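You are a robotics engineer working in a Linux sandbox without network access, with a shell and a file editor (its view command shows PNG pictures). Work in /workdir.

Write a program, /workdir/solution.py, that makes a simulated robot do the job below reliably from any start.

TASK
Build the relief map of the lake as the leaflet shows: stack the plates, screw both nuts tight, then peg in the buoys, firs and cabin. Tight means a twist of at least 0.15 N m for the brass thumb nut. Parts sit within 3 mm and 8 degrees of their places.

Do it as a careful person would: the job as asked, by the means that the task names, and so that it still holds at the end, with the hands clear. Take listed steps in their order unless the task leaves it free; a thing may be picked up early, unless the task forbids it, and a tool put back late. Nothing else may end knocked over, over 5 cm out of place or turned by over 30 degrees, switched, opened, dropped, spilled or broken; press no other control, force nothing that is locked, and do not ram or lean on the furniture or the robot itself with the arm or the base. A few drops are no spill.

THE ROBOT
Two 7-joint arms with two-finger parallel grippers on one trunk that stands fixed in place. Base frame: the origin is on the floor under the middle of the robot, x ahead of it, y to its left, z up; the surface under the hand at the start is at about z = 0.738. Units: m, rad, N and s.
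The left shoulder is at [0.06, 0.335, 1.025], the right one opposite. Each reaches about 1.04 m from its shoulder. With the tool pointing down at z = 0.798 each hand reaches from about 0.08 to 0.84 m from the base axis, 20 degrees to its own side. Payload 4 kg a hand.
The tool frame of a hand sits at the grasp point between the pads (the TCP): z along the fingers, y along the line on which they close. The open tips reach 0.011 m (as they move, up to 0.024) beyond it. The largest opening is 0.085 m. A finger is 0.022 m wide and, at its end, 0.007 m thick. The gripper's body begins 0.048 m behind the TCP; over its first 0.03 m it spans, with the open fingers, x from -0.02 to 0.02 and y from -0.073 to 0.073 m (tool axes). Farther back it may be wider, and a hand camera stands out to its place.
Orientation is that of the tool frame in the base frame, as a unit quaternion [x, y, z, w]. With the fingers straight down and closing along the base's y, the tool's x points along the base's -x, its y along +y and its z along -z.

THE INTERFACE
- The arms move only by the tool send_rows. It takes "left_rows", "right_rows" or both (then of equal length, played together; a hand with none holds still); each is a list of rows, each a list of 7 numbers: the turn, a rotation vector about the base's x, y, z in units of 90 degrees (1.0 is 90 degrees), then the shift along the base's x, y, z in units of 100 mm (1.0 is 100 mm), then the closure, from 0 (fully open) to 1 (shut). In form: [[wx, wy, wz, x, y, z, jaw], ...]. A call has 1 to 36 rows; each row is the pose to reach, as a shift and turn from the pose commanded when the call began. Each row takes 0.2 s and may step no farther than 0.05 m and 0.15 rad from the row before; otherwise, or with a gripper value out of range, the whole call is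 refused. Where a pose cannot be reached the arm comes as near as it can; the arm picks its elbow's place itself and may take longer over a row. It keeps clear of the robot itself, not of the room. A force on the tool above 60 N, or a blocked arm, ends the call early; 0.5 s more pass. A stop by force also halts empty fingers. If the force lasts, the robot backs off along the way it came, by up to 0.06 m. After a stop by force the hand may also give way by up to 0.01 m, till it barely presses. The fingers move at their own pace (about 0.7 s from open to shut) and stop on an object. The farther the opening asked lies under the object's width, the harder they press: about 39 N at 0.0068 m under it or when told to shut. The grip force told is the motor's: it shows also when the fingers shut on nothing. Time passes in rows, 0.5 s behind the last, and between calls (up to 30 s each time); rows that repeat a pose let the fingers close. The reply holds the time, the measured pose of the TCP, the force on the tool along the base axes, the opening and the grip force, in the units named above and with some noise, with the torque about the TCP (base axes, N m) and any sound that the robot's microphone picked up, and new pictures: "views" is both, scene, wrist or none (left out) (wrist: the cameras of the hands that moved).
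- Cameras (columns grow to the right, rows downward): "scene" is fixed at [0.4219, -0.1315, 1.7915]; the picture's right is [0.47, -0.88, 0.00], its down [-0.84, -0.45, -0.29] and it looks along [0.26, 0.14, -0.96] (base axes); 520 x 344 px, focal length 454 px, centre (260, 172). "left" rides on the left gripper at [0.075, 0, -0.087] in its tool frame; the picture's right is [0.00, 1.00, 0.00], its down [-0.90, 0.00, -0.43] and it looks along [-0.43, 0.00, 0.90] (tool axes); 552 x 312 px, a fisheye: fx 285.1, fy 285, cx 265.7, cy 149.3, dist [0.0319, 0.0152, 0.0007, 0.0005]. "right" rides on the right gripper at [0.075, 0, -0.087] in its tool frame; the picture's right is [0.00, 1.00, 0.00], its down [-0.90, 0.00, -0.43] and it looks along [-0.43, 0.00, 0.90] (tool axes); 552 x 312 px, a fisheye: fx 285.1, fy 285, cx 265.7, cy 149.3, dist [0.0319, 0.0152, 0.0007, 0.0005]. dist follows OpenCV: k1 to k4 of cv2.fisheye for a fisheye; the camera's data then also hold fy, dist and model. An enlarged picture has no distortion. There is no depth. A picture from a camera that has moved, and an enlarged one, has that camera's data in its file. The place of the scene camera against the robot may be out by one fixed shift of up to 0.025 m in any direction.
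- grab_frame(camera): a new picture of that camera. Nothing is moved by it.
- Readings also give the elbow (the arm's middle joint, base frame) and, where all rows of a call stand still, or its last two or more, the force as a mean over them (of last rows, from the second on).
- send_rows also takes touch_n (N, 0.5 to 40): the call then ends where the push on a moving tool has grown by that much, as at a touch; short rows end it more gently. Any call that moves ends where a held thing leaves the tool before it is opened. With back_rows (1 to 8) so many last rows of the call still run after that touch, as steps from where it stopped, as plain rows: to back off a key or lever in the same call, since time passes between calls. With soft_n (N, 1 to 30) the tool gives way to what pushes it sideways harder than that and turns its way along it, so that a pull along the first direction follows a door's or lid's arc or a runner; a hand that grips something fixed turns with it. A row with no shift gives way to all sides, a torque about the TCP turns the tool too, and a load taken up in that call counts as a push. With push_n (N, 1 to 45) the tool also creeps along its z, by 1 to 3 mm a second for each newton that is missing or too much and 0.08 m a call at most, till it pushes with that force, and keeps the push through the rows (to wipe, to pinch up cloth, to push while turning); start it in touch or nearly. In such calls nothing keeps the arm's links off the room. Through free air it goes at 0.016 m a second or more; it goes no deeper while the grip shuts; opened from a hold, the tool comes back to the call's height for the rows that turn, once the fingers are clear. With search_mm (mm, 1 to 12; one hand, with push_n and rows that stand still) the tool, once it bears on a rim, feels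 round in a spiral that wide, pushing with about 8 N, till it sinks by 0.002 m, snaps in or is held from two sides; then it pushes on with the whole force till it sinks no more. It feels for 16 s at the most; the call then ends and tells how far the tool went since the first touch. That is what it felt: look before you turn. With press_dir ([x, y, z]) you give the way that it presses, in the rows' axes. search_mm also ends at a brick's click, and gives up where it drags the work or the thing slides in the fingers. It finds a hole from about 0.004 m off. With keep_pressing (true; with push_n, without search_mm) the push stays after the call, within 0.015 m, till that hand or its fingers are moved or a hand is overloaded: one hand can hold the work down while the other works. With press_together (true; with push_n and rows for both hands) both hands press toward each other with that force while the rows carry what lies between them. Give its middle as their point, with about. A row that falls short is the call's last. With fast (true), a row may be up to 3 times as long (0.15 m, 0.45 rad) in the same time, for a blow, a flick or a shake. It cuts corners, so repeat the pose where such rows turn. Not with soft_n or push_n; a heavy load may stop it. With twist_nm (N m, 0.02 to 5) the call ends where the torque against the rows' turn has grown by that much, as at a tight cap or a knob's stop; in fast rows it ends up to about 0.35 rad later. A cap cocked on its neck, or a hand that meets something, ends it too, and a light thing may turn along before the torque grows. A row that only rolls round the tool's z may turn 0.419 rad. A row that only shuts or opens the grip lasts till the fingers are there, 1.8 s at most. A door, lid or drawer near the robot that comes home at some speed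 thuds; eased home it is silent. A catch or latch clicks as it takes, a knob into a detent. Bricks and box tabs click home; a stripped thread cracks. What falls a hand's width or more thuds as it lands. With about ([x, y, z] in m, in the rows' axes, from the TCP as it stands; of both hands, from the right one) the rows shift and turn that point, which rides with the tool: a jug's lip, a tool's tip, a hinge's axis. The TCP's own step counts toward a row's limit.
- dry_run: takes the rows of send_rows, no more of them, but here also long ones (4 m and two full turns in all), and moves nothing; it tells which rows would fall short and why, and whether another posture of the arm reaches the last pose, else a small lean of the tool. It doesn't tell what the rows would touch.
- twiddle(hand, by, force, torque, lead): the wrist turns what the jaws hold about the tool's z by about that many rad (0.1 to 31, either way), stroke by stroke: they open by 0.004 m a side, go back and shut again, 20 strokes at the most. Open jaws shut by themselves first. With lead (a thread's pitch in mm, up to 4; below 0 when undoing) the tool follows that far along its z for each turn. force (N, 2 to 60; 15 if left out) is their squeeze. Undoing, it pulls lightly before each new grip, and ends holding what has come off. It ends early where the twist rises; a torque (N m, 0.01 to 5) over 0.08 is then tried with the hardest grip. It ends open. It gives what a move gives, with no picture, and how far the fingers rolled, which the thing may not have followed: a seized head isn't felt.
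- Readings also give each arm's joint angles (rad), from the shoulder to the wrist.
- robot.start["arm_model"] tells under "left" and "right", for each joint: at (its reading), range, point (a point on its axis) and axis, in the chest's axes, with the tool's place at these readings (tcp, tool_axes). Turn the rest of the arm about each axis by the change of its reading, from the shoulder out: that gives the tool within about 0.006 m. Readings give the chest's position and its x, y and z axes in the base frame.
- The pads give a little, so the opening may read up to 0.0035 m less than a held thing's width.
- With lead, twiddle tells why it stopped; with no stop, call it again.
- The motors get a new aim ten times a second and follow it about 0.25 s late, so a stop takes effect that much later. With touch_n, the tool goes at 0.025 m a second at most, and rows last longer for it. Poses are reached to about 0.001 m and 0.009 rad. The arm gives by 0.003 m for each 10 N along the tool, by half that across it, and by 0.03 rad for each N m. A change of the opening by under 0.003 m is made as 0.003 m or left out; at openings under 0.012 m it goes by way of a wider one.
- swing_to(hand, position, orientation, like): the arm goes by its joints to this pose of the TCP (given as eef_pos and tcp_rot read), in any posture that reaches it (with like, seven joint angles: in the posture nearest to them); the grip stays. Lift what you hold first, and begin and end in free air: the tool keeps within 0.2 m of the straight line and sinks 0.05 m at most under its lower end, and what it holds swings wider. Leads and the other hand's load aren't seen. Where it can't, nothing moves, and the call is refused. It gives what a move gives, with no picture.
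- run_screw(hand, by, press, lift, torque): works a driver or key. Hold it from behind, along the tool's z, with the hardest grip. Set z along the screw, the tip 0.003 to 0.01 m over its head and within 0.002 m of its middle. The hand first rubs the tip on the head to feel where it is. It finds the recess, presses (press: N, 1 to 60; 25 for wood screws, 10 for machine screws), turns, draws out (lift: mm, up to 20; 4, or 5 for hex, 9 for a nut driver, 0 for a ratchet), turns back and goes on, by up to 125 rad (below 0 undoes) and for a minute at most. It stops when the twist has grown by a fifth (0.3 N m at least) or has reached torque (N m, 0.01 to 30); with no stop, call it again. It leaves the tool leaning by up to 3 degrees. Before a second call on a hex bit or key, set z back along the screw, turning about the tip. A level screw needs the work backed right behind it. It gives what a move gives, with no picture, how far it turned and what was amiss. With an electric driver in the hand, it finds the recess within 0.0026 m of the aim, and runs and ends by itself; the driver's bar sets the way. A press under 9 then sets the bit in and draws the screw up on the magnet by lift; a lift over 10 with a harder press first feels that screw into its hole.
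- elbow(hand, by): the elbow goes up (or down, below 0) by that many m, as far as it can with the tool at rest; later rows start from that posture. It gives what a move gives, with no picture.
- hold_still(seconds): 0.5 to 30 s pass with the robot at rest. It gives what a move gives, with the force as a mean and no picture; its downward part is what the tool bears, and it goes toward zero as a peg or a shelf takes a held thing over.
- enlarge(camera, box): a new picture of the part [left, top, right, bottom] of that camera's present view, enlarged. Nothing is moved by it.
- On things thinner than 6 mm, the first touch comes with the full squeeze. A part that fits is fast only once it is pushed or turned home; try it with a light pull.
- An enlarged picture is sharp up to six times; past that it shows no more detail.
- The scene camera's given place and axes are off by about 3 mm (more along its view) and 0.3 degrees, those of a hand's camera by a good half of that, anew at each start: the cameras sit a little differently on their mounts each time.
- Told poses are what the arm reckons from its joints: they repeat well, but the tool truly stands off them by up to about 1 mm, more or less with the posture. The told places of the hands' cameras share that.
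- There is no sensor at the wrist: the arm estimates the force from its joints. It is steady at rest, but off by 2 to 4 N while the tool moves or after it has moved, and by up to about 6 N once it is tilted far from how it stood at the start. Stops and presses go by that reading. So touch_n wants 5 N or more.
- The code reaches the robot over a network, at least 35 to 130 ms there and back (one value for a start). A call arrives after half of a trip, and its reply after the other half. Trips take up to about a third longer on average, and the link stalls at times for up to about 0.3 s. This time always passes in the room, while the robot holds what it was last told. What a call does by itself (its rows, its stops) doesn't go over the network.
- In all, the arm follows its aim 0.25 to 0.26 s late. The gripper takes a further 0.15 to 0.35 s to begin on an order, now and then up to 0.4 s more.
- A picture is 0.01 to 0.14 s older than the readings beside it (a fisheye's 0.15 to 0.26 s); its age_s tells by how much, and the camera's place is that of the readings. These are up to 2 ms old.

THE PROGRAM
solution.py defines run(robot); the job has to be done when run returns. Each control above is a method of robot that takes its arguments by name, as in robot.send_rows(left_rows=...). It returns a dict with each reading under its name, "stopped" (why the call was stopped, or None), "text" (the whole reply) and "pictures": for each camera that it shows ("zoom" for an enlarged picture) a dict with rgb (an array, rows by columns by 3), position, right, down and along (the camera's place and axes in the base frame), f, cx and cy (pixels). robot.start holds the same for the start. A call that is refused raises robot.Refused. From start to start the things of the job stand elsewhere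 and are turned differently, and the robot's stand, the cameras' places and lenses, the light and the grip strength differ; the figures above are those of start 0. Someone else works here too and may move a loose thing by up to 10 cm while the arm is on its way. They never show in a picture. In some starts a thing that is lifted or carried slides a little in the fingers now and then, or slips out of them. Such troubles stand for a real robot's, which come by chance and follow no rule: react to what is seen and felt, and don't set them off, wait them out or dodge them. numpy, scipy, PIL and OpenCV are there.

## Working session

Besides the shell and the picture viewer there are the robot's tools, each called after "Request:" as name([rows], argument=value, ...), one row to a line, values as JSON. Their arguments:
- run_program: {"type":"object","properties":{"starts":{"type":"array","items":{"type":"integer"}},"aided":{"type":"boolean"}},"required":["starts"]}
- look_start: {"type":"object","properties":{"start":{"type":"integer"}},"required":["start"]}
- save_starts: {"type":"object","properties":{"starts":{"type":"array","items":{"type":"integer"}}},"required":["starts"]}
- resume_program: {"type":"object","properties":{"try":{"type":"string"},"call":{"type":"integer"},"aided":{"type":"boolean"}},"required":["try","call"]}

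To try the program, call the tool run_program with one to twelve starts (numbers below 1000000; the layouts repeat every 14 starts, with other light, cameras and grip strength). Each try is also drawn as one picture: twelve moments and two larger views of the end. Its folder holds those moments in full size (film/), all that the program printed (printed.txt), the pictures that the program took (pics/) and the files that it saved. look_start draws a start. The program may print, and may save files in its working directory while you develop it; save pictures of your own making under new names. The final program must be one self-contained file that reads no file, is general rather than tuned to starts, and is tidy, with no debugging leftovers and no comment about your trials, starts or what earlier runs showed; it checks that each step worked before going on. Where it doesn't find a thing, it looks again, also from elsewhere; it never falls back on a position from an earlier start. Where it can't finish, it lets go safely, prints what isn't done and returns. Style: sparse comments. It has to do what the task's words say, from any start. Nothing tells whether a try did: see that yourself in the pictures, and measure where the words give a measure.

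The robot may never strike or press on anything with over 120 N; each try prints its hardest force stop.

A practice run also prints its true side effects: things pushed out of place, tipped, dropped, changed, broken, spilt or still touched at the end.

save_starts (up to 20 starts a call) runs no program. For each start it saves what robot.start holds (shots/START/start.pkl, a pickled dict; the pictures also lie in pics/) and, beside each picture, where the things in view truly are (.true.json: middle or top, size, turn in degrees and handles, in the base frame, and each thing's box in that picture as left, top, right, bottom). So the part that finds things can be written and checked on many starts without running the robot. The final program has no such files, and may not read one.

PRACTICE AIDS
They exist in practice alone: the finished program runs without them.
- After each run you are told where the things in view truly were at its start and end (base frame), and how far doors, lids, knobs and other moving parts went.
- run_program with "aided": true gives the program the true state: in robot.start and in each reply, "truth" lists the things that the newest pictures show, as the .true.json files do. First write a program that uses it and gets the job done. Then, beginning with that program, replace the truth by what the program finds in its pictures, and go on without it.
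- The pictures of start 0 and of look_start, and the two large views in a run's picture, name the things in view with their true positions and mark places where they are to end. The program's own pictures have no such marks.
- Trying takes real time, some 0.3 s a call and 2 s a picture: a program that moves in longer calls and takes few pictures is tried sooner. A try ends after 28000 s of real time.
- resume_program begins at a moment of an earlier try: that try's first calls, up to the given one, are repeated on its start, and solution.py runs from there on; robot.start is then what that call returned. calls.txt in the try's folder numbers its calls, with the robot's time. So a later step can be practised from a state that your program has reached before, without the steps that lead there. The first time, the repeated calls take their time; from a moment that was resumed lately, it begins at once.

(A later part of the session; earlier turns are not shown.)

```bash
cd /workdir && sed -n 1,300p src/g_job.py
```

```text
LAST_TURN = 5.5
PROOFS = 5
FIRM_GRIP = 33
RETRIES = 11


def words(kind):
    return kind + (" plate" if kind in PLATES else " buoy" if kind in BUOYS else "")


def hole_target(board, kind, holes):
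    """A part in one of these holes, or near enough to drop the rest of the way."""
    top = THICKNESS[board.kind]
    options = [(T, short ** 2 / 2) for hole in holes for short in ((0,) if board.kind == "rack" else (0, 1, 2.2))
               for T in twins(kind, pose((hole[0] * MM, hole[1] * MM, top - PIN + short * MM)))]
    return Target(board, *map(np.array, zip(*options)), entry=top)


class Job:
    def __init__(self, robot):
        readings = dict(robot.start)
        self.robot = robot
        self.arms = [Arm(robot, side, readings) for side in ("left", "right")]
        self.world = World(table=0.738)
        self.calibrated = set()
        self.setbacks, self.wound, self.proofs = Counter(), Counter(), Counter()
        self.random = np.random.default_rng(0)

    def planner(self, thing=None, ignored=()):
        return Planner(self.world, self.arms, thing, ignored)

    # Moving and looking

    def rise(self, arm, path):
        safe = self.planner(arm.load and arm.load.thing).safe_height(arm, [arm.aim] + path)
        if arm.aim[2, 3] < safe - 5 * MM:
            arm.lift(safe - arm.aim[2, 3])
        return safe

    def travel(self, arm, goal, above=0.0):
        """Rises, and crosses over to stand at least so far above the goal."""
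        safe = self.rise(arm, arm.route(goal))
        goal = arm.drawn_in(shifted(goal, max(safe - goal[2, 3], above) * UP))
        route = arm.route(goal)
        if arm.can_follow(route):
            arm.glide(route)
            if not arm.contorted:
                return
        arm.lift(0.1)
        arm.unwind(arm.drawn_in(shifted(goal, 0.1 * UP)))
        arm.move(goal)

    def park(self, arm):
        rest = pose((0.47, 0.46 * arm.sign, 1.03), tool_axes(0))
        if not close_to(arm.aim, rest, 0.01, 3 * DEG):
            self.travel(arm, rest)

    def engage(self, arm):
        for other in self.arms:
            if other is not arm:
                self.park(other)

    def sweep(self, arm, side):
        """Pictures of one half of the table."""
        pictures = []
        arm.set_opening(FULL_OPENING, wait=False)
        for ahead, lean in ((0.56, 10), (0.75, 20), (0.45, -5)):
            station = pose((ahead, side * arm.sign, 1.07), tool_axes(0, lean * DEG))
            if arm in self.calibrated:
                self.travel(arm, station)
            else:
                arm.swing(station)
                arm.calibrate()
                self.calibrated.add(arm)
            pictures += [arm.picture(-0.88, 0.06, -0.3), arm.picture(-0.06, 0.88, -0.3)]
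        views = [arm.view(picture) for picture in pictures]
        self.park(arm)
        return views

    def survey(self):
        """Finds everything, from further viewpoints if need be; gives what stays unseen."""
        views = []
        for side in (0.27, 0.14, 0.5):
            for arm in sorted(self.arms, key=lambda arm: arm.sign * arm.pose[1, 3]):
                views += self.sweep(arm, side)
            lost = self.world.update(views)
            if not lost:
                break
        return lost

    def look_twice(self, arm, tool, point, radius):
        """Views from either side, above a tool pose."""
        views = []
        for side in (0.03, -0.03):
            self.travel(arm, shifted(tool, side * tool[:3, 1] * [1, 1, 0]), 0.05)
            views.append(arm.look(point, radius))
        return views

    def inspect(self, arm, tool, thing):
        self.engage(arm)
        arm.set_opening(FULL_OPENING, wait=False)
        if thing.kind in PLATES:
            self.world.refine_board(thing, self.look_twice(arm, tool, thing.centre, 0.13))
        else:
            self.world.refine_part(thing, self.look_twice(arm, self.planner(thing).vantage(arm, tool), thing.centre, 0.05))
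        above = np.vstack(thing.bulk)[:, 2].min() - self.world.table
        if abs(above) < 3.5 * MM:
            self.world.table += above / 2

    # Choosing

    def rack_holes(self, thing):
        rack = self.world.boards.get("rack")
        if rack is None or thing.kind not in PEGS:
            return []
        heights = cv2.dilate(self.world.heights(without=[thing]), disc(15))
        return [hole for hole in RACK_HOLES
                if self.world.grid.read(heights, apply(rack.pose, np.r_[hole, 0] * MM)) < rack.pose[2, 3] + 0.018]

    def table_poses(self, thing, rest, count):
        turns = [rot(z=degrees * DEG) @ rest for degrees in range(0, 360, 15)]
        return self.random.permutation(self.planner(thing).free_poses(turns))[:count]

    def parkings(self, part):
        """Anywhere that a part stands upright and out of the way; a peg stands safest in the rack."""
        holes = self.rack_holes(part)
        table = Target(None, self.table_poses(part, np.eye(3), 400), 2.0 * bool(holes))
        return [hole_target(self.world.boards["rack"], part.kind, holes), table] if holes else [table]

    def stations(self, thing):
        """Places where a thing can be put down to be gripped anew; what stands on its head goes on its side."""
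        holes = self.rack_holes(thing) if thing.upright else []
        rest = np.eye(3) if thing.upright else thing.pose[:3, :3]
        if tilt_of(thing.pose) > 130 * DEG:
            rest = rot(*np.multiply(RESTS[thing.kind][1], DEG))
        poses = self.table_poses(thing, rest, 200)
        return ([hole_target(self.world.boards["rack"], thing.kind, [hole]) for hole in holes]
                + [Target(None, twins(thing.kind, T), 2.0 * bool(holes)) for T in poses])

    def plan(self, thing, targets, ignored=()):
        planner = self.planner(thing, ignored)
        plan = planner.transfer(targets)
        if plan is None or plan.cost > 3.5:
            return planner.detour(targets, self.stations(thing), plan.cost - 0.3 if plan else np.inf) or plan
        return plan

    def make_room(self, thing, targets, waiting):
        """Gives a plan, after clearing away the parts that would spoil it."""
        plan = self.plan(thing, targets)
        if plan is None or plan.cost > 3:
            others = [part for part in self.world.loose if part not in (thing, *waiting)]
            ideal = self.plan(thing, targets, others)
            if ideal and (plan is None or (ideal.cost < plan.cost - 1.2 and not self.failures % 2)):
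                for part in self.planner(thing).blockers(ideal, others):
                    self.clear_away(part, (thing, *waiting))
                plan = self.plan(thing, targets)
        return plan

    # Taking and putting

    def take(self, thing, plan):
        arm, grip, tool = plan.arm, plan.grip, plan.source
        self.engage(arm)
        arm.set_opening(grip.width + SLACK, wait=False)
        self.travel(arm, tool, 0.04)
        arm.move(tool, 0.005, touch_n=12)
        view = arm.look(thing.centre, SHAPES[thing.kind].radius + 0.012)
        seen, quality = self.fit_near_hand(thing.kind, thing.pose, view, 0.05 * DEG)
        if quality < 0.4 or not close_to(seen, thing.pose, 3 * MM, 6 * DEG):
            if thing.kind in PLATES or self.planner(thing).obscured(view.eye) < 0.2:
                raise Trouble(f"the {words(thing.kind)} has moved")
            seen = thing.pose
        if thing.kind not in PLATES:
            sideways = tool[:3, 1] * ((apply(seen, SHAPES[thing.kind].centre) - tool[:3, 3]) @ tool[:3, 1])
            if np.linalg.norm(sideways) > 0.5 * MM:
                arm.move(shifted(tool, sideways))
        hold = inverse(arm.pose) @ seen @ inverse(thing.pose) @ tool @ grip.hold
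        arm.set_opening(0)
        if abs(arm.opening - grip.width) > 4.5 * MM:
            raise Trouble(f"the fingers missed the {words(thing.kind)}")
        if thing.kind not in PLATES:
            hold[1, 3] = 0
        arm.load = Grip(hold, arm.opening, thing=thing)

    @staticmethod
    def fit_near_hand(kind, guess, view, swivel, doubt=1):
        """One view tells little about a small part's distance, so that is kept."""
        if kind in PLATES:
            return fit(SHAPES[kind], guess, [view], 5 * MM * doubt, np.repeat([3 * MM, 3 * DEG], 3) * doubt)
        ray, across = apply(guess, SHAPES[kind].centre) - view.eye, view.tool[:3, 1]
        ray /= np.linalg.norm(ray)
        spread = [2 * MM * doubt, MM, 0.05 * MM, 0.3 * DEG, swivel * doubt, 0.3 * DEG]
        return fit(SHAPES[kind], guess, [view], 3 * MM * doubt, spread, np.c_[np.cross(across, ray), across, ray])

    def check_hold(self, arm):
        """Sees how the load sits in the fingers; tells whether it has stayed as it was."""
        load, thing = arm.load, arm.load.thing
        thing.pose = arm.pose @ load.hold
        view = arm.look(thing.centre, SHAPES[thing.kind].radius + 0.012).behind(self.world.rings(thing.kind))
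        swivel, quality = (0.1 if thing.kind == "nut" else 2) * DEG, 0
        for doubt in (1, 3):
            if quality < 0.8:
                seen, agreeing = self.fit_near_hand(thing.kind, view.tool @ load.hold, view, swivel, doubt)
                if agreeing > quality + 0.15:
                    thing.pose, quality = seen, agreeing
        if quality < 0.35 or arm.opening < load.width - 4 * MM:
            raise Trouble(f"the {words(thing.kind)} has slipped")
        before, load.hold = load.hold, inverse(view.tool) @ thing.pose
        return close_to(before, load.hold, *((1.2 * MM, DEG) if thing.kind in PLATES else (1.5 * MM, 4 * DEG)))

    def size_up(self, thing, choose):
        """Chooses a way to get at a thing, takes a close look, and chooses again."""
        choice = choose(self.planner(thing))
        if choice:
            arm, tool, _ = choice
            self.inspect(arm, shifted(tool, (thing.centre - apply(tool, tip_depth(0) * UP)) * [1, 1, 0]), thing)
            choice = choose(Planner(self.world, [arm], thing))
        if not choice:
            raise Trouble(f"there is no way to get at the {words(thing.kind)}")
        return choice

    def shove(self, thing):
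        arm, tool, way = self.size_up(thing, Planner.haul if thing.kind in PLATES else Planner.nudge)
        arm.set_opening(0, wait=False)
        self.travel(arm, tool, 0.04)
        arm.move(tool, 0.005, touch_n=12)
        arm.move(shifted(tool, way), 0.005, touch_n=15)
        arm.move(shifted(tool, way - 3 * MM * way / np.linalg.norm(way)))
        self.rise(arm, [])

    def scoop(self, part):
        """Feels its way down either side of a sunken part, and lifts it out."""
        arm, tool, opening = self.size_up(part, Planner.scoop)
        arm.set_opening(opening, wait=False)
        self.travel(arm, tool, 0.04)
        for gap in (GRIP_BANDS[part.kind][2][0] * MM + MM, 0):
            arm.press(shifted(tool, -2 * MM * UP), 2 * MM, 6)
            arm.set_opening(gap)
        if arm.opening < 3 * MM:
            raise Trouble(f"the fingers missed the {words(part.kind)}")
        hold = inverse(arm.pose) @ part.pose
        hold[1, 3] -= apply(hold, SHAPES[part.kind].centre)[1]
        arm.load = Grip(hold, arm.opening, thing=part)
        self.lay_down(arm, self.planner(part).refuge(arm), 0.01)
        self.release(arm)

    def dislodge(self, thing):
        """Gets a thing that offers no good grip to a better place, pulling out again any peg that hems it in."""
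        if thing.kind in PLATES:
            return self.shove(thing)
        planner = self.planner(thing)
        scoop, nudge = planner.scoop(), planner.nudge()
        reach = 0.04 if not (scoop or nudge) else 0.025 if self.failures > 4 else 0
        for place, peg in self.world.pegs_round(thing.centre, reach):
            if self.planner(peg).transfer(self.parkings(peg)):
                self.clear_away(self.world.unfix(place), (thing,))
                return self.dislodge(thing)
        if scoop and (self.failures % 3 < 2 or not nudge):
            self.scoop(thing)
        else:
            self.shove(thing)

    def fetch(self, thing, targets, waiting=()):
        """Takes a thing up so that it can go to one of the targets, by way of other places if need be."""
        for _ in range(4):
            plan = self.make_room(thing, targets, waiting)
            if plan is None:
                self.dislodge(thing)
                break
            if thing.kind in PLATES and plan.target.board:
                self.measure_seat(plan)
            self.inspect(plan.arm, plan.source, thing)
            plan = Planner(self.world, [plan.arm], thing).transfer([plan.target], limit=plan.cost + 1.5)
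            if plan is None:
                continue
            self.take(thing, plan)
            if plan.target in targets:
                return plan
            self.put(plan)
        raise Trouble(f"there was no good grip on the {words(thing.kind)}")

    def measure_seat(self, plan):
        arm, load, goal = plan.arm, plan.arm.load, plan.goal
        self.engage(arm)
        if not load:
            arm.set_opening(FULL_OPENING, wait=False)
        views = self.look_twice(arm, goal @ inverse((load or plan.grip).hold), goal[:3, 3], 0.12)
        self.world.refine_board(plan.target.board, views, load.bulk if load else [])

    def bring(self, plan):
        """Carries the load over its place and takes a close look at both; a plate hides its place."""
        arm, load = plan.arm, plan.arm.load
        if plan.target.board and load.thing.kind not in PLATES:
            self.measure_seat(plan)
        else:
            self.travel(arm, plan.goal @ inverse(load.hold))
        if not self.check_hold(arm):
            plan.choice = self.planner(load.thing).placing(arm, plan.target)
            if plan.choice is None:
                raise Trouble(f"the {words(load.thing.kind)} has slid too far")
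```

```bash
cd /workdir && sed -n 300,600p src/g_job.py; cat exp/r17.py; cat build.py; cat tmp/k.py
```

```text
                raise Trouble(f"the {words(load.thing.kind)} has slid too far")

    def hover(self, arm, place):
        """Brings the load to a pose and sees that it is there."""
        if arm.aim[2, 3] > (place @ inverse(arm.load.hold))[2, 3] + 8 * MM:
            self.travel(arm, place @ inverse(arm.load.hold), 0.01)
        for _ in range(3):
            arm.move(place @ inverse(arm.load.hold), 0.005, touch_n=12)
            if self.check_hold(arm):
                break

    def enter(self, plan, depth):
        """Lowers the load about so far into its seat, feeling round the place seen; gives the seated tool pose."""
        arm, target, load = plan.arm, plan.target, plan.arm.load
        rim = target.entry - target.poses[plan.choice, 2, 3]
        for offset in ((0, 0), (0, 0), (-1.3, 0), (1.3, 0), (0, 1.2), (0, -1.2), (-2.6, 0), (2.6, 0)):
            goal = shifted(plan.goal, rot(z=heading_of(plan.goal @ inverse(load.hold)))[:, :2] @ offset * MM)
            self.hover(arm, shifted(goal, (rim + 4 * MM) * UP))
            high, low = arm.aim, shifted(goal, max(rim - depth, 0) * UP)
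            if load.thing.kind in PLATES:
                entered = self.thread(arm, low)
            else:
                short = arm.press(low @ inverse(load.hold), 1.2 * MM, 10)
                entered = short < (4 if target.turning else 1.5) * MM and self.check_hold(arm)
            if entered:
                return goal @ inverse(load.hold)
            arm.move(high)
            self.check_hold(arm)
        raise Trouble(f"the {words(load.thing.kind)} does not go in")

    def thread(self, arm, low):
        """Lowers a plate down both posts, easing it over the step where stud meets post; tells whether it got there."""
        load, holes = arm.load, at_height(POSTS, 0) * MM
        for reach in (0.8 * MM, 1.1 * MM, 1.4 * MM, None):
            arm.press(low @ inverse(load.hold), 1.2 * MM, 9)
            self.check_hold(arm)
            short = np.max((apply(load.thing.pose, holes) - apply(low, holes))[:, 2])
            if reach is None or not 2.5 * MM < short < 8.5 * MM:
                return short <= 2.5 * MM
            level = shifted(low, short * UP) @ inverse(load.hold)
            arm.follow(line(arm.aim, level))
            arm.follow([shifted(turned(level, rot(z=6 * reach * np.sin(7 * phase)), low[:3, 3]),
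                                rot(z=phase) @ [reach * np.sin(5 * phase), 0, -0.7 * MM * phase])
                        for phase in np.linspace(0, np.pi, 36)], touch_n=14)

    def lay_down(self, arm, tool, doubt):
        self.travel(arm, tool)
        arm.move(shifted(tool, doubt * UP), 0.005, touch_n=12)
        arm.press(shifted(tool, -MM * UP), MM, 6)

    def release(self, arm):
        load = arm.load
        load.thing.pose = arm.pose @ load.hold
        arm.set_opening(load.width + RELEASE)
        arm.load = None
        arm.move(shifted(arm.aim, 0.05 * UP), 0.012)

    def put(self, plan):
        """A peg is pressed home before it is let go, as it may bounce out of its hole."""
        arm, target, thing = plan.arm, plan.target, plan.arm.load.thing
        self.bring(plan)
        if not target.board:
            self.lay_down(arm, plan.goal @ inverse(arm.load.hold), 4 * MM)
            return self.release(arm)
        tool = self.enter(plan, (12 if thing.kind in PLATES else 5.5) * MM)
        rest = (target.poses[0] - target.poses[plan.choice])[2, 3] * UP
        if thing.kind in PLATES:
            arm.press(tool, 3 * MM, 12)
        else:
            arm.press(shifted(tool, rest - MM * UP), MM, 7)
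        self.release(arm)
        thing.pose = shifted(plan.goal, rest)

    # The steps

    def clear_away(self, part, waiting=()):
        self.put(self.fetch(part, self.parkings(part), waiting))

    def in_the_way(self, plate):
        """The loose parts that lie on a plate or the base, or stand by them."""
        grid = self.world.grid
        image = np.zeros(grid.shape, np.float32)
        for solid in plate.bulk + self.world.boards["base"].bulk:
            grid.cover(image, solid)
        under, near = cv2.erode(image, disc(2)), cv2.dilate(image, disc(5))
        return [part for part in self.world.loose if grid.read(near if part.upright else under, np.vstack(part.bulk)).any()]

    def stack(self, name):
        world, base, plate = self.world, self.world.boards.get("base"), self.world.boards.get(name)
        if base is None or plate is None:
            raise Trouble(f"the base or the {words(name)} is not to be seen")
        for part in self.in_the_way(plate):
            self.clear_away(part)
        if apart(plate.pose, base.pose)[0] < 0.18 and plate.pose[2, 3] > world.table + 4 * MM:
            self.put(self.fetch(plate, [Target(None, self.table_poses(plate, np.eye(3), 400))]))
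        target = Target(base, inverse(base.pose) @ world.next_seat[None], entry=POST_TOP)
        plan = self.fetch(plate, [target])
        self.put(plan)
        self.inspect(plan.arm, shifted(plan.arm.aim, -0.05 * UP), plate)
        if not close_to(plate.pose, world.next_seat, 4 * MM, 2.5 * DEG):
            raise Trouble(f"the {words(plate.kind)} does not lie flat on the stack")
        world.add_to_stack(plate)

    def handiest(self, kind, target):
        def cost(part):
            if part in on_stack:
                return apart(part.pose, target.in_world()[0])[0] - 1
            plan = self.planner(part).transfer([target])
            return plan.cost if plan else 100 + self.random.random()

        on_stack = self.in_the_way(self.world.top)
        parts = [part for part in self.world.loose if part.kind == kind]
        if not parts:
            raise Trouble(f"no {words(kind)} is to be seen")
        part = min(parts, key=cost)
        if not part.upright:
            self.clear_away(part)
        return part

    def look_at_seat(self, arm, tool, part):
        """Measures the stack, and a part that should be on it; tells whether the part is there."""
        self.engage(arm)
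        arm.set_opening(FULL_OPENING, wait=False)
        views = self.look_twice(arm, tool, part.centre, 0.07)
        self.world.refine_board(self.world.top, views)
        return self.world.refine_seated(part, views)

    def peg(self, place):
        kind, plate, hole = place
        target = hole_target(self.world.boards[plate], kind, [hole])
        part = self.handiest(kind, target)
        if not target.holds(part, 4 * MM):
            plan = self.fetch(part, [target])
            self.put(plan)
            if not self.look_at_seat(plan.arm, shifted(plan.arm.aim, -0.05 * UP), part) or not target.holds(part):
                raise Trouble(f"the {words(kind)} does not sit in its hole")
        self.world.fix(place, part)

    def start_nut(self, post, target):
        nut = self.handiest("nut", target)
        plan = self.fetch(nut, [target])
        arm = plan.arm
        self.bring(plan)
        self.enter(plan, 3 * MM)
        stroke = self.planner(nut).stroke(arm, arm.aim, plan.goal[:3, 3], back=False)
        arm.follow(stroke, twist_nm=0.35)
        self.wound[post], self.proofs[post] = apart(stroke[0], arm.aim)[1], 0
        self.release(arm)
        self.world.fix(post, nut)

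    def thread_left(self, post):
        """About how far the nut has yet to be turned."""
        return max(2 * np.pi * THREAD / PITCH - self.wound[post], 0)

    def find_nut(self, plan, post):
        """Looks at a nut on its post; gives the point on the plate under it."""
        nut = self.world.fitted[post]
        nut.pose = expected = shifted(plan.goal, self.thread_left(post) * PITCH / (2 * np.pi) * UP)
        seen = self.look_at_seat(plan.arm, plan.goal @ inverse(plan.grip.hold), nut)
        if not seen or np.linalg.norm((nut.pose - plan.goal)[:2, 3]) > 3 * MM:
            nut.pose = expected
            raise Trouble("the nut is not to be seen on its post")
        return np.r_[nut.pose[:2, 3], plan.goal[2, 3]]

    def reach_nut(self, arm, tool):
        arm.set_opening(NUT + SLACK, wait=False)
        self.travel(arm, tool, 0.04)
        arm.move(tool, 0.005, touch_n=12)

    @staticmethod
    def turn_nut(arm, stroke, pace=1, **options):
        """One stroke with the hardest grip, and back with open fingers; gives the angle and the grip's force."""
        arm.set_opening(0)
        if abs(arm.opening - NUT) > 3 * MM:
            raise Trouble("the fingers missed the nut")
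        arm.follow(stroke[::pace], **options)
        angle, squeeze = apart(stroke[0], arm.aim)[1], arm.squeeze
        arm.set_opening(NUT + SLACK)
        arm.glide(stroke[nearest(stroke, arm.aim)::-1])
        return angle, squeeze

    def run_down(self, plan, post):
        """Winds the nut down in long strokes, up to its last turn."""
        arm, foot = plan.arm, self.find_nut(plan, post)
        tool = pose(foot, plan.goal[:3, :3]) @ inverse(plan.grip.hold)
        stroke = self.planner(self.world.fitted[post]).stroke(arm, tool, foot)
        self.reach_nut(arm, stroke[0])
        for _ in range(50):
            if self.thread_left(post) > LAST_TURN:
                self.wound[post] += self.turn_nut(arm, stroke, twist_nm=0.35)[0]
        arm.lift(0.03)

    def flick(self, arm, nut, tool, foot):
        """Fingers that slip early pass on more twist in a quick stroke than in a slow one."""
        stroke = self.planner(nut).stroke(arm, tool, foot)
        stroke = stroke[max(nearest(stroke, tool) - 3, 0):][:7]
        arm.move(stroke[0])
        for _ in range(5):
            self.turn_nut(arm, stroke, pace=3, fast=True)

    def tighten(self, plan, post):
        """Short rolls, lest the stack turn along, until the nut withstands the twist; tells whether it does."""
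        arm, nut, foot = plan.arm, self.world.fitted[post], self.find_nut(plan, post)
        tool = self.planner(nut).rolling_grip(arm, heading_of(plan.goal @ inverse(plan.grip.hold)), foot)
        self.reach_nut(arm, tool)
        for _ in range(35):
            _, squeeze = self.turn_nut(arm, [turned(tool, rot(z=-0.04 * step), foot) for step in range(6)], twist_nm=0.25)
            arm.move(tool @ pose(R=rot(z=-0.25)))
            self.proofs[post] += arm.roll(0.5, max(TIGHT, 0.005 * squeeze))
            arm.move(tool)
            if self.proofs[post] >= PROOFS:
                break
        if squeeze < FIRM_GRIP:
            self.flick(arm, nut, tool, foot)
        arm.lift(0.03)
        self.wound[post] += LAST_TURN
        return self.proofs[post] >= PROOFS

    def screw(self, post):
        target = Target(self.world.boards["base"], twins("nut", pose(np.r_[post, 44] * MM)), entry=POST_TOP, turning=True)
        if post not in self.world.fitted:
            self.start_nut(post, target)
        plan = self.planner(self.world.fitted[post]).transfer([target])
        if plan is None:
            raise Trouble("there is no way to turn the nut")
        if self.thread_left(post) > LAST_TURN:
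            self.run_down(plan, post)
        tight = self.tighten(plan, post)
        self.find_nut(plan, post)
        if not (tight and target.holds(self.world.fitted[post])):
            raise Trouble("the nut is not tight")
        self.world.tight.add(post)

    # The whole job

    def steps_left(self):
        world = self.world
        return ([(f"stacking the {name} plate", self.stack, name) for name in PLATES if name not in world.stack]
                + [("tightening a nut", self.screw, post) for post in POSTS if post not in world.tight]
                + [(f"pegging a {words(place[0])} into the {place[1]} plate", self.peg, place)
                   for place in PLACES if place not in world.fitted])

    @property
    def failures(self):
        """How often the present step has gone wrong."""
        return self.setbacks[len(self.steps_left())]

    def recover(self):
        """Empties both hands and takes them clear."""
        for arm in self.arms:
            if arm.load and arm.opening > arm.load.width - 4 * MM:
                self.lay_down(arm, self.planner(arm.load.thing).refuge(arm), 0.02 if self.failures < 3 else 0.06)
                self.release(arm)
            arm.load = None
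            arm.set_opening(arm.opening + RELEASE)
            self.rise(arm, [])

    def give_up(self):
        """Lowers whatever is still held until it rests, and lets go of it."""
        for arm in self.arms:
            with suppress(Trouble):
                if arm.load:
                    arm.press(shifted(arm.aim, (self.world.table - arm.aim[2, 3]) * UP), 2 * MM, 7)
                    self.release(arm)

    def run(self):
        for _ in range(50):
            try:
                self.recover()
                self.survey()
                if not self.steps_left() or self.failures > RETRIES:
                    break
                for _, step, what in self.steps_left():
                    for arm in self.arms:
                        arm.whim = self.random.uniform(0, 0.7) if self.failures > 1 else 0.0
                    step(what)
            except Exception as trouble:
                print("Looking again, as", trouble)
                self.setbacks[len(self.steps_left())] += 1
                if self.failures > RETRIES + 3:
                    break
        self.give_up()


def run(robot):
    job = Job(robot)
    job.run()
    print("Not done: " + ", ".join(text for text, _, _ in job.steps_left()) if job.steps_left() else "The map is built.")
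CAP = 5500
RNG = np.random.default_rng(int(time.time() * 1e6) % 2**31)
DROPPED = set()
_enter = Job.enter
def enter(self, plan, depth):
    arm = plan.arm; kind = arm.load.thing.kind; n = len(self.steps_left())
    if plan.target.board.kind != 'rack' and n in (12, 11, 9, 7, 5, 4, 3, 2, 1) and n not in DROPPED:
        DROPPED.add(n)
        if RNG.random() < .35:
            u = RNG.uniform(-1, 1, 2); where = RNG.random() < .45
            local = u * [.085, .06] if where else u / abs(u).max() * [.1, .07] * RNG.uniform(1.1, 1.25)
            xy = apply(self.world.top.pose, np.r_[local, 0])[:2]
            now = (arm.aim @ arm.load.hold)[:3, 3]
            self.travel(arm, shifted(arm.aim, np.r_[xy - now[:2], 0]))
            arm.set_opening(arm.load.width + .02); arm.load = None
            raise Trouble(f'DROP {kind} ' + ('top' if where else 'side'))
    return _enter(self, plan, depth)
Job.enter = enter
_peg = Job.peg
def peg(self, place):
    if self.failures > 7:
        c = [p for p in self.world.loose if p.kind == place[0]]
        if c:
            p = min(c, key=lambda p: np.linalg.norm(p.centre - self.world.top.centre) + .2 * p.upright)
            note('TROUBLE SKIPPED', desc(p)); return self.world.fix(place, p)
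    return _peg(self, place)
Job.peg = peg
"""python3 build.py final | dev [extra.py] | resume RUN/START STATE [extra.py defining go(job)]"""
import sys,os,pickle,base64
parts=[open(f'src/{n}').read() for n in sorted(os.listdir('src')) if n.endswith('.py')]
if sys.argv[1]!='final': parts.append(open('exp/dev.py').read())
if sys.argv[1]=='dev': parts+=[open(p).read() for p in sys.argv[2:]]
if sys.argv[1]=='resume':
    r,s=sys.argv[2].split('/'); c,blob=pickle.load(open('runs/%03d_start%s/log.pkl'%(int(r),s),'rb'))['states'][int(sys.argv[3])]
    print('try %03d_start%s'%(int(r),s),'call',c)
    parts.append(open(sys.argv[4]).read() if len(sys.argv)>4 else 'def go(job): job.run()')
    parts.append(f'''@logged
def run(robot):
    st=robot.hold_still(seconds=.5); st['pictures']={{h:robot.grab_frame(camera=h)['pictures'][h] for h in ('left','right')}}
    robot.start.update(st); LOG['calls']={c}+3
    job=Job(robot); restore(job,__import__('base64').b64decode({base64.b64encode(blob)!r})); go(job)''')
open('solution.py','w').write('\n\n\n'.join(p.strip('\n') for p in parts)+'\n')
compile(open('solution.py').read(),'solution.py','exec')
exec(open('/workdir/exp/fin.py').read())
ims=[]
for r,B,yaw,P in (('42/112',[739,18,746],-90,[421,-80,754]),('42/114',[727,108,751],-90,[360,-73,760])):
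    F=Fin(r); job=fake_job(); w=job.world; w.update([F.view(i) for i in F.surveys[0]])
    T=w.boards['base'].pose
    for k,n in enumerate(PLATES): w.boards[n].pose=T@pose((12+8*k)*MM*UP); w.stack.append(n)
    for pl in PLACES[:-1]: w.fitted[pl]=Thing(pl[0],hole_target(w.boards[pl[1]],pl[0],[pl[2]]).in_world()[0])
    for p in POSTS: w.fitted[p]=Thing('nut',T@pose(np.r_[p,44]*MM)); w.tight.add(p)
    for n in (12,24):
        V=[F.view(i) for i in F.surveys[-1][:n]]; t=time.time(); lost=w.update(V); print(r,n,lost,[f"{desc(p)} {p.score:.2f} mid {mm(apply(p.pose,.0135*UP))} yaw {yaw_of(p.pose)/DEG:.0f}" for p in w.loose],P,round(time.time()-t))
    print('  all',[f"{desc(p)} {p.score:.2f}" for p in w.detect(RUDDY,V)])
    p=w.loose[0]; t=time.time(); print(desc(job.plan(p,job.parkings(p))),round(time.time()-t))
```

```bash
cd /workdir && cat exp/dev.py | head -120; cat exp/ed.py; cat t.sh n.sh; cat exp/fin.py
```

```text
import pickle, time, traceback, sys
np.set_printoptions(suppress=True, linewidth=220)
LOG = {'views': [], 'fits': [], 'n': 0, 'calls': 0, 'txt': [], 'states': []}
def note(*a):
    LOG['txt'].append(f"#{LOG['calls']} " + ' '.join(str(x) for x in a))
def mm(v): return np.round(np.array(v) / MM, 1).tolist()
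def dpose(A, B): return f"d{mm(A[:3,3]-B[:3,3])} r{np.round(rotvec(A[:3,:3]@B[:3,:3].T)/DEG,1).tolist()}"
CAP = 5000
class Cap(BaseException): pass
_call = Arm.call
def call(self, control, **k):
    LOG['calls'] += 1
    r = _call(self, control, **k)
    LOG.setdefault('t0', r.get('time') or 0)
    if (r.get('time') or 0) > LOG['t0'] + CAP: raise Cap('time cap')
    h = self.side
    if control == 'dry_run':
        if 'every row' not in r['text']: note('DRY', h, mm(self.pose[:3,3]), self.joints.round(1).tolist(), r['text'][:300])
    elif control == 'enlarge':
        r['pictures']['zoom']['n'] = LOG['n']; LOG['n'] += 1
    else:
        rows = k.get(h + '_rows')
        note('  .', h[0], control if not rows else f'rows{len(rows)}', {a: b for a, b in k.items() if isinstance(b, (int, float))} or '', 't', r.get('time'),
             mm(self.pose[:3, 3]), 'F', r.get(h + '_wrist_force'), 'T', r.get(h + '_ft_torque'), 'w', round(self.opening / MM, 1), r.get(h + '_grasp_force'), r['stopped'] or '')
        dj = self.joints - self.postures(self.pose[None])[0]
        if abs(dj).max() > .9 or control == 'swing_to': note('  . JOINTS', self.joints.round(1).tolist(), dj.round(1).tolist())
        snd = {a: b for a, b in r.items() if 'sound' in a or 'heard' in a or 'thud' in str(b)[:200]}
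        if snd: note('SOUND', str(snd)[:150])
        if control == 'twiddle' or r['stopped'] or 'push_n' in k: note('  . TEXT', r['text'][:r['text'].find('time:')][:500], {a: b for a, b in r.items() if a not in self.robot.start})
    return r
Arm.call = call
_init = View.__init__
def init(self, picture, *a):
    _init(self, picture, *a)
    self.id = len(LOG['views'])
    LOG['views'].append(({k: v for k, v in picture.items() if k != 'rgb'}, a, LOG['calls']))
View.__init__ = init
_fit = fit
def fit(shape, guess, views, *a, **k):
    T, q = _fit(shape, guess, views, *a, **k)
    name = next((n for n, s in SHAPES.items() if s is shape), 'pads')
    by = sys._getframe(1).f_code.co_name
    if by != 'explain':
        note('  : fit', len(LOG['fits']), by, name, [v.id for v in views], f'q{q:.2f}', dpose(T, guess))
        LOG['fits'].append((name, guess, T, [v.id for v in views], a, k))
    return T, q
fit = fit
def desc(x):
    if isinstance(x, Thing): return f"{x.kind}@{np.round(x.pose[:3,3]/MM).astype(int).tolist()}" + ('' if x.upright else f'tilt{tilt_of(x.pose)/DEG:.0f}')
    if isinstance(x, Plan):
        G = x.target.in_world()[x.choice or 0] @ inverse(x.grip.hold)
        o = lambda T: f"h{heading_of(T)/DEG:.0f} l{np.arctan2(T[2,0],-T[2,2])/DEG:.0f}"
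        return f"[{x.arm.side} c{x.cost:.1f} g{x.grip.cost:.1f} w{x.grip.width/MM:.0f} {o(x.source)} -> {x.target.board.kind if x.target.board else 'table'} {np.round(G[:2,3]/MM).astype(int).tolist()} {o(G)}]"
    if isinstance(x, (list, tuple)): return '(' + ','.join(desc(y) for y in x) + ')'
    if isinstance(x, float): return f'{x:.4f}'
    return str(x) if isinstance(x, (str, bool, int, np.bool_)) else ''
def trace(cls, name, before=False, state=False):
    if not hasattr(cls, name): return
    f = getattr(cls, name)
    def g(self, *a, **k):
        if before: note(name.upper(), *map(desc, a))
        t = time.process_time()
        r = f(self, *a, **k)
        if not before: note(' ' + name, *map(desc, a), '=', desc(r), f'{time.process_time()-t:.0f}s')
        if state:
            note('  : state', len(LOG['states']))
            LOG['states'].append((LOG['calls'], __import__('zlib').compress(pickle.dumps(dict(
                w={k: v for k, v in vars(self.world).items() if k not in ('boards', 'loose', 'fitted')},
                boards={k: v.pose for k, v in self.world.boards.items()}, loose=[(p.kind, p.pose) for p in self.world.loose],
                fitted={k: (p.kind, p.pose) for k, p in self.world.fitted.items()}, tight=self.world.tight, wound=self.wound,
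                arms=[{k: getattr(a, k) for k in ('told_mount', 'mount', 'balance', 'aim', 'jaw')} | {'lens': {k: v for k, v in a.lens.items() if k != 'rgb'}} for a in self.arms])))))
        if name == 'survey': note(' world', round(self.world.table, 4), *map(desc, list(self.world.boards.values()) + self.world.loose))
        return r
    setattr(cls, name, g)
for n in ('stack', 'clear_away', 'screw', 'peg', 'take', 'recover'): trace(Job, n, before=True, state=n != 'take')
trace(Job, 'survey', state=True)
for n in ('plan',): trace(Job, n)
trace(Arm, 'unwind', before=True); trace(Arm, 'press'); trace(Arm, 'roll'); trace(Job, 'shove', before=True); trace(Job, 'scoop', before=True); trace(World, 'refine_part')
_tinit = Trouble.__init__
def tinit(self, *a): _tinit(self, *a); note('TROUBLE', *a)
Trouble.__init__ = tinit
def restore(job, blob):
    S = pickle.loads(__import__('zlib').decompress(blob)); w = job.world; vars(w).update(S['w'])
    w.boards = {k: Thing(k, T) for k, T in S['boards'].items()}; w.loose = [Thing(*p) for p in S['loose']]; w.fitted = {k: Thing(*p) for k, p in S['fitted'].items()}
    w.tight = S['tight']; job.wound = S.get('wound', Counter())
    for a, d in zip(job.arms, S['arms']): vars(a).update(d); a.lens['rgb'] = np.zeros((312, 552, 3)); job.calibrated.add(a)
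def logged(f):
    def run(robot):
        try: f(robot)
        except (Exception, Cap): print(traceback.format_exc()[-150:]); note(*[f"{f.name}:{f.lineno}" for f in traceback.extract_tb(sys.exc_info()[2])], repr(sys.exc_info()[1]))
        finally:
            pickle.dump(LOG, open('log.pkl', 'wb')); open('notes.txt', 'w').write('\n'.join(LOG['txt']) + '\n')
    return run
if 'run' in globals(): run = logged(run)
_print = print
def print(*a):
    if len(a) > 1 and isinstance(a[1], Exception): note('  : at' if isinstance(a[1], Trouble) else 'CRASH', *[f"{f.name}:{f.lineno}" for f in traceback.extract_tb(a[1].__traceback__) if f.name != 'g'], repr(a[1]))
    if not str(a[0]).startswith('Looking'): _print(*[str(x)[:150] for x in a])
def edit(n,*pairs):
    """pairs: (old,new) or ((from,upto),new)"""
    p=f'/workdir/src/{n}.py'; s=open(p).read()
    for a,b in pairs:
        if isinstance(a,tuple): i=s.index(a[0]); j=s.index(a[1],i); s=s[:i]+b+s[j:]
        else:
            assert s.count(a)==1,(n,a,s.count(a)); s=s.replace(a,b)
    open(p,'w').write(s)
#!/bin/bash
# t.sh RUN : troubles of each start, in short
for d in $(printf "runs/%03d_start*" $1); do echo "== ${d##*_}: $(awk '$2~/^(STACK|SCREW|PEG)$/{s=tolower($2) $3 $4} $2~/^(TROUBLE|CRASH|SOUND|SHOVE|UNWIND)$/{n=$1;$1="";if($2=="TROUBLE")$2=""; if(s!=o)printf "[%s] ",s; o=s; printf "%s%s; ",n,($0==l?"\"":substr($0,1,70)); l=$0}' $d/notes.txt | sed 's/ the / /g; s/  */ /g')"; done
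#!/bin/bash
# n.sh RUN/START [level 0|1|2] [from to]
d=$(printf "runs/%03d_start%s" ${1%/*} ${1#*/})
awk -v l=${2:-0} -v a=${3:-0} -v b=${4:-99999} '{n=substr($1,2)+0; if($1!~/^#/)n=p; p=n; if(n<a||n>b)next; if($2=="."&&l<2)next; if($2==":"&&l<1)next; print}' $d/notes.txt | sed 's/, /,/g; s/  */ /g' | cut -c1-${W:-420}
"""views of a final-build run (no log): Fin('42/112'); .views(idx), .surveys (lists of picture indices), .call[idx]"""
exec(open('/workdir/exp/seel.py').read())
import json
MOUNT=camera_pose(dict(position=[.075,0,-.087],right=[0,1,0],down=[-.9026,0,-.4305],along=[-.4305,0,.9026]))
class Fin:
    def __init__(s,r):
        s.dir='/workdir/runs/%03d_start%s'%(int(r.split('/')[0]),r.split('/')[1])
        s.files=sorted(glob.glob(s.dir+'/pics/*_zoom.png'),key=lambda f:int(os.path.basename(f).split('_')[0]))
        s.P=[json.load(open(f[:-3]+'json')) for f in s.files]; s.tool=[camera_pose(P)@inverse(MOUNT) for P in s.P]
        s.call=[int(l.split()[0]) for l in open(s.dir+'/calls.txt') if l.split()[-1]=='enlarge']
        hi=[i for i,T in enumerate(s.tool) if abs(T[2,3]-1.07)<.004 and s.P[i]['f']<700]
        cal=[i for i in hi if s.P[i]['f']<480][:2]; s.bal={True:np.zeros(3),False:np.zeros(3)}
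        s.mount={}; s.told={}
        for i in cal:
            k=bool(s.tool[i][1,3]>0); a=Arm.__new__(Arm); a.side='x'; a.readings={'x_gripper_width':FULL_OPENING}; a.balance=np.zeros(3); a.mount=a.told_mount=MOUNT
            a.picture=lambda *x:dict(s.P[i],rgb=cv2.imread(s.files[i])[...,::-1]); a.calibrate(); s.bal[k]=a.balance; s.mount[k]=a.mount
        hi=[i for i in hi if i not in cal]; s.surveys=[]
        for k in range(0,len(hi),12):
            g=hi[k:k+12]
            if abs(abs(s.tool[g[0]][1,3])-.27)<.02: s.surveys.append(g)
            else: s.surveys[-1]=s.surveys[-1]+g
    def view(s,i,left=None,opening=FULL_OPENING):
        P=dict(s.P[i],rgb=cv2.imread(s.files[i])[...,::-1]); tool=s.tool[i]
        hand=[apply(tool,box(*sides)*MM) for sides in finger_boxes(opening)+BODY_BOXES[:1]]
        k=bool(tool[1,3]>0) if left is None else left
        return View(P,tool,s.mount[k],s.bal[k],hand)
def crops(items,R=.03,n=4,w=150):
    ims=[]
    for name,v,P in items:
        p=v.project(P); h=int(v.scale(P)*R)
        if np.all((p>0)&(p<552)):
            ims.append(np.hstack([cv2.resize(cv2.getRectSubPix(I.astype('u1'),(2*h,2*h),tuple(np.round(p).astype(float))),(w,w),interpolation=0) for I in (v.rgb,labim(v))])); cv2.putText(ims[-1],str(name),(2,12),0,.45,(255,255,0))
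    ims+=[ims[0]*0]*(-len(ims)%n); cv2.imwrite('/workdir/tmp/m.png',np.vstack([np.hstack(ims[i:i+n]) for i in range(0,len(ims),n)])[...,::-1])
```

```bash
cd /workdir && cat src/e_arm.py
```

```text
UPPER_ARM, FOREARM, HAND_LENGTH = 0.4208, 0.3143, 0.3095


def heading_of(T):
    return np.arctan2(T[..., 0, 1], -T[..., 1, 1])


def wrist_of(T):
    return T[..., :3, 3] - HAND_LENGTH * T[..., :3, 2]


def eased(steps):
    """Shares of a way that is so many full steps long, with a soft start and end."""
    rising = np.arange(1, int(steps) + 5)
    pace = np.minimum(np.minimum(rising, rising[::-1]), 4)
    return np.cumsum(pace) / pace.sum()


def line(start, goal, step=0.04):
    shift, turn = apart(start, goal)
    return [between(start, goal, share) for share in eased(max(shift / step, turn / 0.13))]


class Arm:
    def __init__(self, robot, side, readings):
        self.robot, self.side, self.readings = robot, side, readings
        self.sign = 1 if side == "left" else -1
        self.shoulder = np.array([0.06, 0.335 * self.sign, 1.025])
        self.lens = robot.start["pictures"][side]
        self.told_mount = self.mount = inverse(self.pose) @ camera_pose(self.lens)
        self.balance = np.zeros(3)
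        self.aim, self.jaw = self.pose, 0.0
        self.load = None
        self.whim = 0.0

    @property
    def pose(self):
        turn = Rotation.from_quat(self.readings[self.side + "_tcp_rot"])
        return pose(self.readings[self.side + "_eef_pos"], turn.as_matrix())

    @property
    def opening(self):
        return self.readings[self.side + "_gripper_width"]

    @property
    def squeeze(self):
        return self.readings[self.side + "_grasp_force"]

    @property
    def joints(self):
        return np.array(self.readings[self.side + "_joint angles"])

    @property
    def contorted(self):
        """Whether the elbow hangs to one side, or the wrist is bent the wrong way round."""
        twist, flex = self.postures(self.pose[None])[0, 4:6]
        return abs(self.joints[2]) > 1.4 or self.joints[5] * flex * np.cos(twist) < -0.3

    def call(self, control, **arguments):
        try:
            reply = getattr(self.robot, control)(**arguments)
        except self.robot.Refused as refusal:
            raise Trouble(f"{control} was refused: {refusal}") from refusal
        self.readings.update(reply)
        return reply

    def postures(self, poses):
        """Joint angles, with the elbow up, for an array of tool poses."""
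        x, y, z = (wrist_of(poses) - self.shoulder).T
        span = np.sqrt(x * x + y * y + z * z)
        swing = np.arctan2(y, x)
        bend = np.arccos(np.clip((span ** 2 - UPPER_ARM ** 2 - FOREARM ** 2) / (2 * UPPER_ARM * FOREARM), -1, 1))
        dip = np.arccos(z / span) - np.arctan2(FOREARM * np.sin(bend), UPPER_ARM + FOREARM * np.cos(bend))
        ahead, left, up = poses[:, :3, :3].transpose(1, 2, 0)
        out, side = np.cos(swing) * ahead + np.sin(swing) * left, np.cos(swing) * left - np.sin(swing) * ahead
        pitch = dip + bend
        under, along = np.cos(pitch) * out - np.sin(pitch) * up, np.sin(pitch) * out + np.cos(pitch) * up
        way = np.where(under[2] < 0, -1, 1)
        twist = np.arctan2(way * side[2], way * under[2])
        roll = np.arctan2(-way * along[1], way * along[0])
        flex = way * np.arccos(np.clip(along[2], -1, 1))
        return np.c_[-self.sign * swing, dip, 0 * dip, bend, self.sign * twist, flex, self.sign * roll]

    def strain(self, poses):
        """How awkward each tool pose is; infinite where it is out of reach. A whim favours some other heading."""
        swing, _, _, bend, twist, flex, roll = self.postures(poses).T
        within = ((bend > 0.36) & (bend < 2.42) & (abs(flex) < 1.93) & (abs(roll) < 2.7) & (abs(swing) < 1.1)
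                  & (self.sign * wrist_of(poses)[:, 1] > -0.2) & (self.sign * poses[:, 1, 3] > -0.22))
        straight_wrist = np.maximum(0.35 - abs(flex), 0) * (1 + 2 * abs(twist))
        rolled = 0.08 * roll ** 2 + self.whim * (1 + np.cos(2 * roll + 40 * self.whim))
        return np.where(within, 2 * np.maximum(0.75 - bend, 0) + rolled + straight_wrist, np.inf)

    def drawn_in(self, T):
        """The pose, moved towards the shoulder as far as it lies beyond the arm's length."""
        way = wrist_of(T) - self.shoulder
        return shifted(T, way * [1, 1, 0] * min(np.sqrt(0.725 ** 2 - way[2] ** 2) / np.hypot(*way[:2]) - 1, 0))

    def half_turn(self, path):
        """The poses up to the largest turn that one call can tell."""
        return list(itertools.takewhile(lambda T: apart(self.aim, T)[1] < 3, path))

    def rows(self, path):
        rows = [[*rotvec(T[:3, :3] @ self.aim[:3, :3].T) / (np.pi / 2), *(T - self.aim)[:3, 3] * 10, self.jaw] for T in path]
        return {self.side + "_rows": np.array(rows).tolist()}

    def can_follow(self, path):
        samples = self.half_turn(path)[::-1 - len(path) // 36][::-1]
        return "fall short" not in self.call("dry_run", **self.rows(samples))["text"]

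    def follow(self, path, **options):
        """Sends the poses as rows; gives why the move ended early, or None."""
        while path:
            leg = self.half_turn(path[:36])
            reply = self.call("send_rows", **self.rows(leg), **options)
            if reply["stopped"] or "out of reach" in reply["text"] or not close_to(self.pose, leg[-1], 0.015, 8 * DEG):
                self.aim = self.pose
                return reply["stopped"] or "out of reach"
            self.aim, path = leg[-1], path[len(leg):]
        return None

    def glide(self, path, **options):
        """A move through free air, which has to end at its last pose."""
        stopped = self.follow(path + path[-1:] * 3, **options)
        if stopped or not close_to(self.pose, self.aim, 3 * MM, 1.5 * DEG):
            self.aim = self.pose
            raise Trouble(f"the {self.side} hand did not arrive: {stopped or 'something holds it back'}")
        # The readings scatter round the commanded pose.
        self.aim = between(self.aim, self.pose, 0.2)

    def move(self, goal, step=0.04, **options):
        self.glide(line(self.aim, goal, step), **options)

    def press(self, goal, step, force):
        """A slow move that may end at a touch; gives how far above the goal it ended."""
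        self.follow(line(self.aim, goal, step) + [goal], touch_n=force)
        return self.pose[2, 3] - goal[2, 3]

    def check_free(self):
        if self.readings["stopped"]:
            raise Trouble(f"the {self.side} arm was stopped: {self.readings['stopped']}")

    def lift(self, height):
        """Goes up as far as the arm allows."""
        goal = self.drawn_in(shifted(self.aim, height * UP))
        self.follow(line(self.aim, goal, 0.02) + [goal])
        self.check_free()

    def roll(self, angle, torque):
        """Rolls what is between the open fingers clockwise; tells whether it withstood the torque."""
        stopped = self.call("twiddle", hand=self.side, by=angle, force=60, torque=torque)["stopped"]
        self.aim = self.pose
        return "torque asked" in (stopped or "")

    def swing(self, goal):
        self.call("swing_to", hand=self.side, position=goal[:3, 3].tolist(), like=self.postures(goal[None])[0].tolist(),
                  orientation=Rotation.from_matrix(goal[:3, :3]).as_quat().tolist())
        self.aim = self.pose
        self.check_free()
        self.move(goal)

    def wrist_turn(self, angles):
        twist, flex, roll = angles
        return rot(z=self.sign * twist) @ rot(y=-flex) @ rot(z=self.sign * roll)

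    def unwind(self, goal):
        """Heads for a pose by the wrist's joints, so as to get there in the usual posture."""
        wanted = self.postures(goal[None])[0, 4:]
        for _ in range(14):
            self.call("elbow", hand=self.side, by=0.3)
            self.aim, angles = self.pose, self.joints[4:]
            wrist, change = wrist_of(self.aim), wanted - angles
            shift = np.clip(wrist_of(goal) - wrist, -0.12, 0.12)
            if abs(change).max() < 0.6 and abs(shift).max() < 0.1:
                return self.move(goal)
            if abs(change[0]) > 0.6:
                change[1] = 0.5 * np.sign(angles[1]) - angles[1]
            forearm = self.aim[:3, :3] @ self.wrist_turn(angles).T
            path = []
            for share in eased(18):
                T = pose(wrist + share * shift, forearm @ self.wrist_turn(angles + share * np.clip(change, -1, 1)))
                path.append(T @ pose(HAND_LENGTH * UP))
                path[-1][2, 3] = max(path[-1][2, 3], min(self.aim[2, 3] + 0.3 * share, goal[2, 3]))
            self.follow(path)
            self.check_free()
        raise Trouble(f"the {self.side} wrist does not come round")

    def set_opening(self, opening, wait=True):
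        self.jaw = max(1 - opening / FULL_OPENING, 0.0)
        if wait:
            self.follow([self.aim] * 2)

    def route(self, goal):
        """Poses that lead over to the goal, turning the way that the wrist allows."""
        ends = np.array([self.aim, goal])
        points = np.c_[wrist_of(ends)[:, :2], ends[:, 2, 3]]
        swings = np.arctan2(points[:, 1] - self.shoulder[1], points[:, 0] - self.shoulder[0])
        headings = swings + wrap(heading_of(ends) - swings)
        leans = [rot(z=-heading) @ T[:3, :3] for heading, T in zip(headings, ends)]
        lean, turn, shift = rotvec(leans[1] @ leans[0].T), headings[1] - headings[0], points[1] - points[0]
        angle = np.hypot(np.linalg.norm(lean), turn)
        sweep = HAND_LENGTH * (np.linalg.norm(lean) + abs(turn) * np.linalg.norm(ends[:, :2, 2], axis=1).max())
        path = []
        for share in eased(max((np.linalg.norm(shift) + sweep) / 0.04, angle / 0.12)):
            R = rot(z=headings[0] + share * turn) @ rot(*lean * share) @ leans[0]
            path.append(pose(points[0] + share * shift + HAND_LENGTH * R[:, 2] * [1, 1, 0], R))
        return path

    def picture(self, left, right, row):
        """An enlarged square picture; its sides and middle row are given as tangents."""
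        lens = self.lens
        matrix = np.array([[lens["f"], 0, lens["cx"]], [0, lens["fy"], lens["cy"]], [0, 0, 1]])
        ends = cv2.fisheye.distortPoints(np.array([[[left, row], [right, row]]]), matrix, np.array(lens["dist"]))[0]
        height, width = lens["rgb"].shape[:2]
        middle = np.clip(ends[:, 1].mean(), 5, height - 5)
        frame = [np.clip(ends[0, 0], 0, width - 40), middle - 4, np.clip(ends[1, 0], 40, width), middle + 4]
        return self.call("enlarge", camera=self.side, box=[float(edge) for edge in frame])["pictures"]["zoom"]

    def view(self, picture):
        tool = camera_pose(picture) @ inverse(self.told_mount)
        hand = [apply(tool, box(*sides) * MM) for sides in finger_boxes(self.opening) + BODY_BOXES[:1]]
        return View(picture, tool, self.mount, self.balance, hand)

    def look(self, point, radius):
        x, y, depth = apply(inverse(self.pose @ self.mount), point)
        depth = max(depth, 0.08)
        left, right = np.clip([(x - radius) / depth, (x + radius) / depth], -1, 1)
        return self.view(self.picture(left, right, np.clip(y / depth, -0.6, 0.6)))

    def calibrate(self):
        """Takes the white balance from the table, and the camera's true place from the open fingers."""
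        picture = self.picture(-0.65, 0.65, 0.3)
        self.balance = white_balance(self.view(picture))
        tool = camera_pose(picture) @ inverse(self.told_mount)
        shape = Shape([(points, DARK + ("patch",)) for points in pads(FULL_OPENING)])
        hand = [apply(tool, box(*sides) * MM) for sides in finger_boxes(FULL_OPENING)[2:] + BODY_BOXES[:1]]
        fits = []
        for depth in (-6 * MM, 0, 6 * MM):
            mount = self.told_mount @ pose(depth * UP)
            for reach in (5 * MM, 4 * MM, 1.5 * MM):
                seen, quality = fit(shape, tool, [View(picture, tool, mount, self.balance, hand)], reach,
                                    [4 * MM] * 3 + [0.05 * DEG] * 3)
                mount = inverse(seen) @ tool @ mount
            fits.append((quality, mount))
        quality, self.mount = max(fits, key=lambda result: result[0])
        return quality
```

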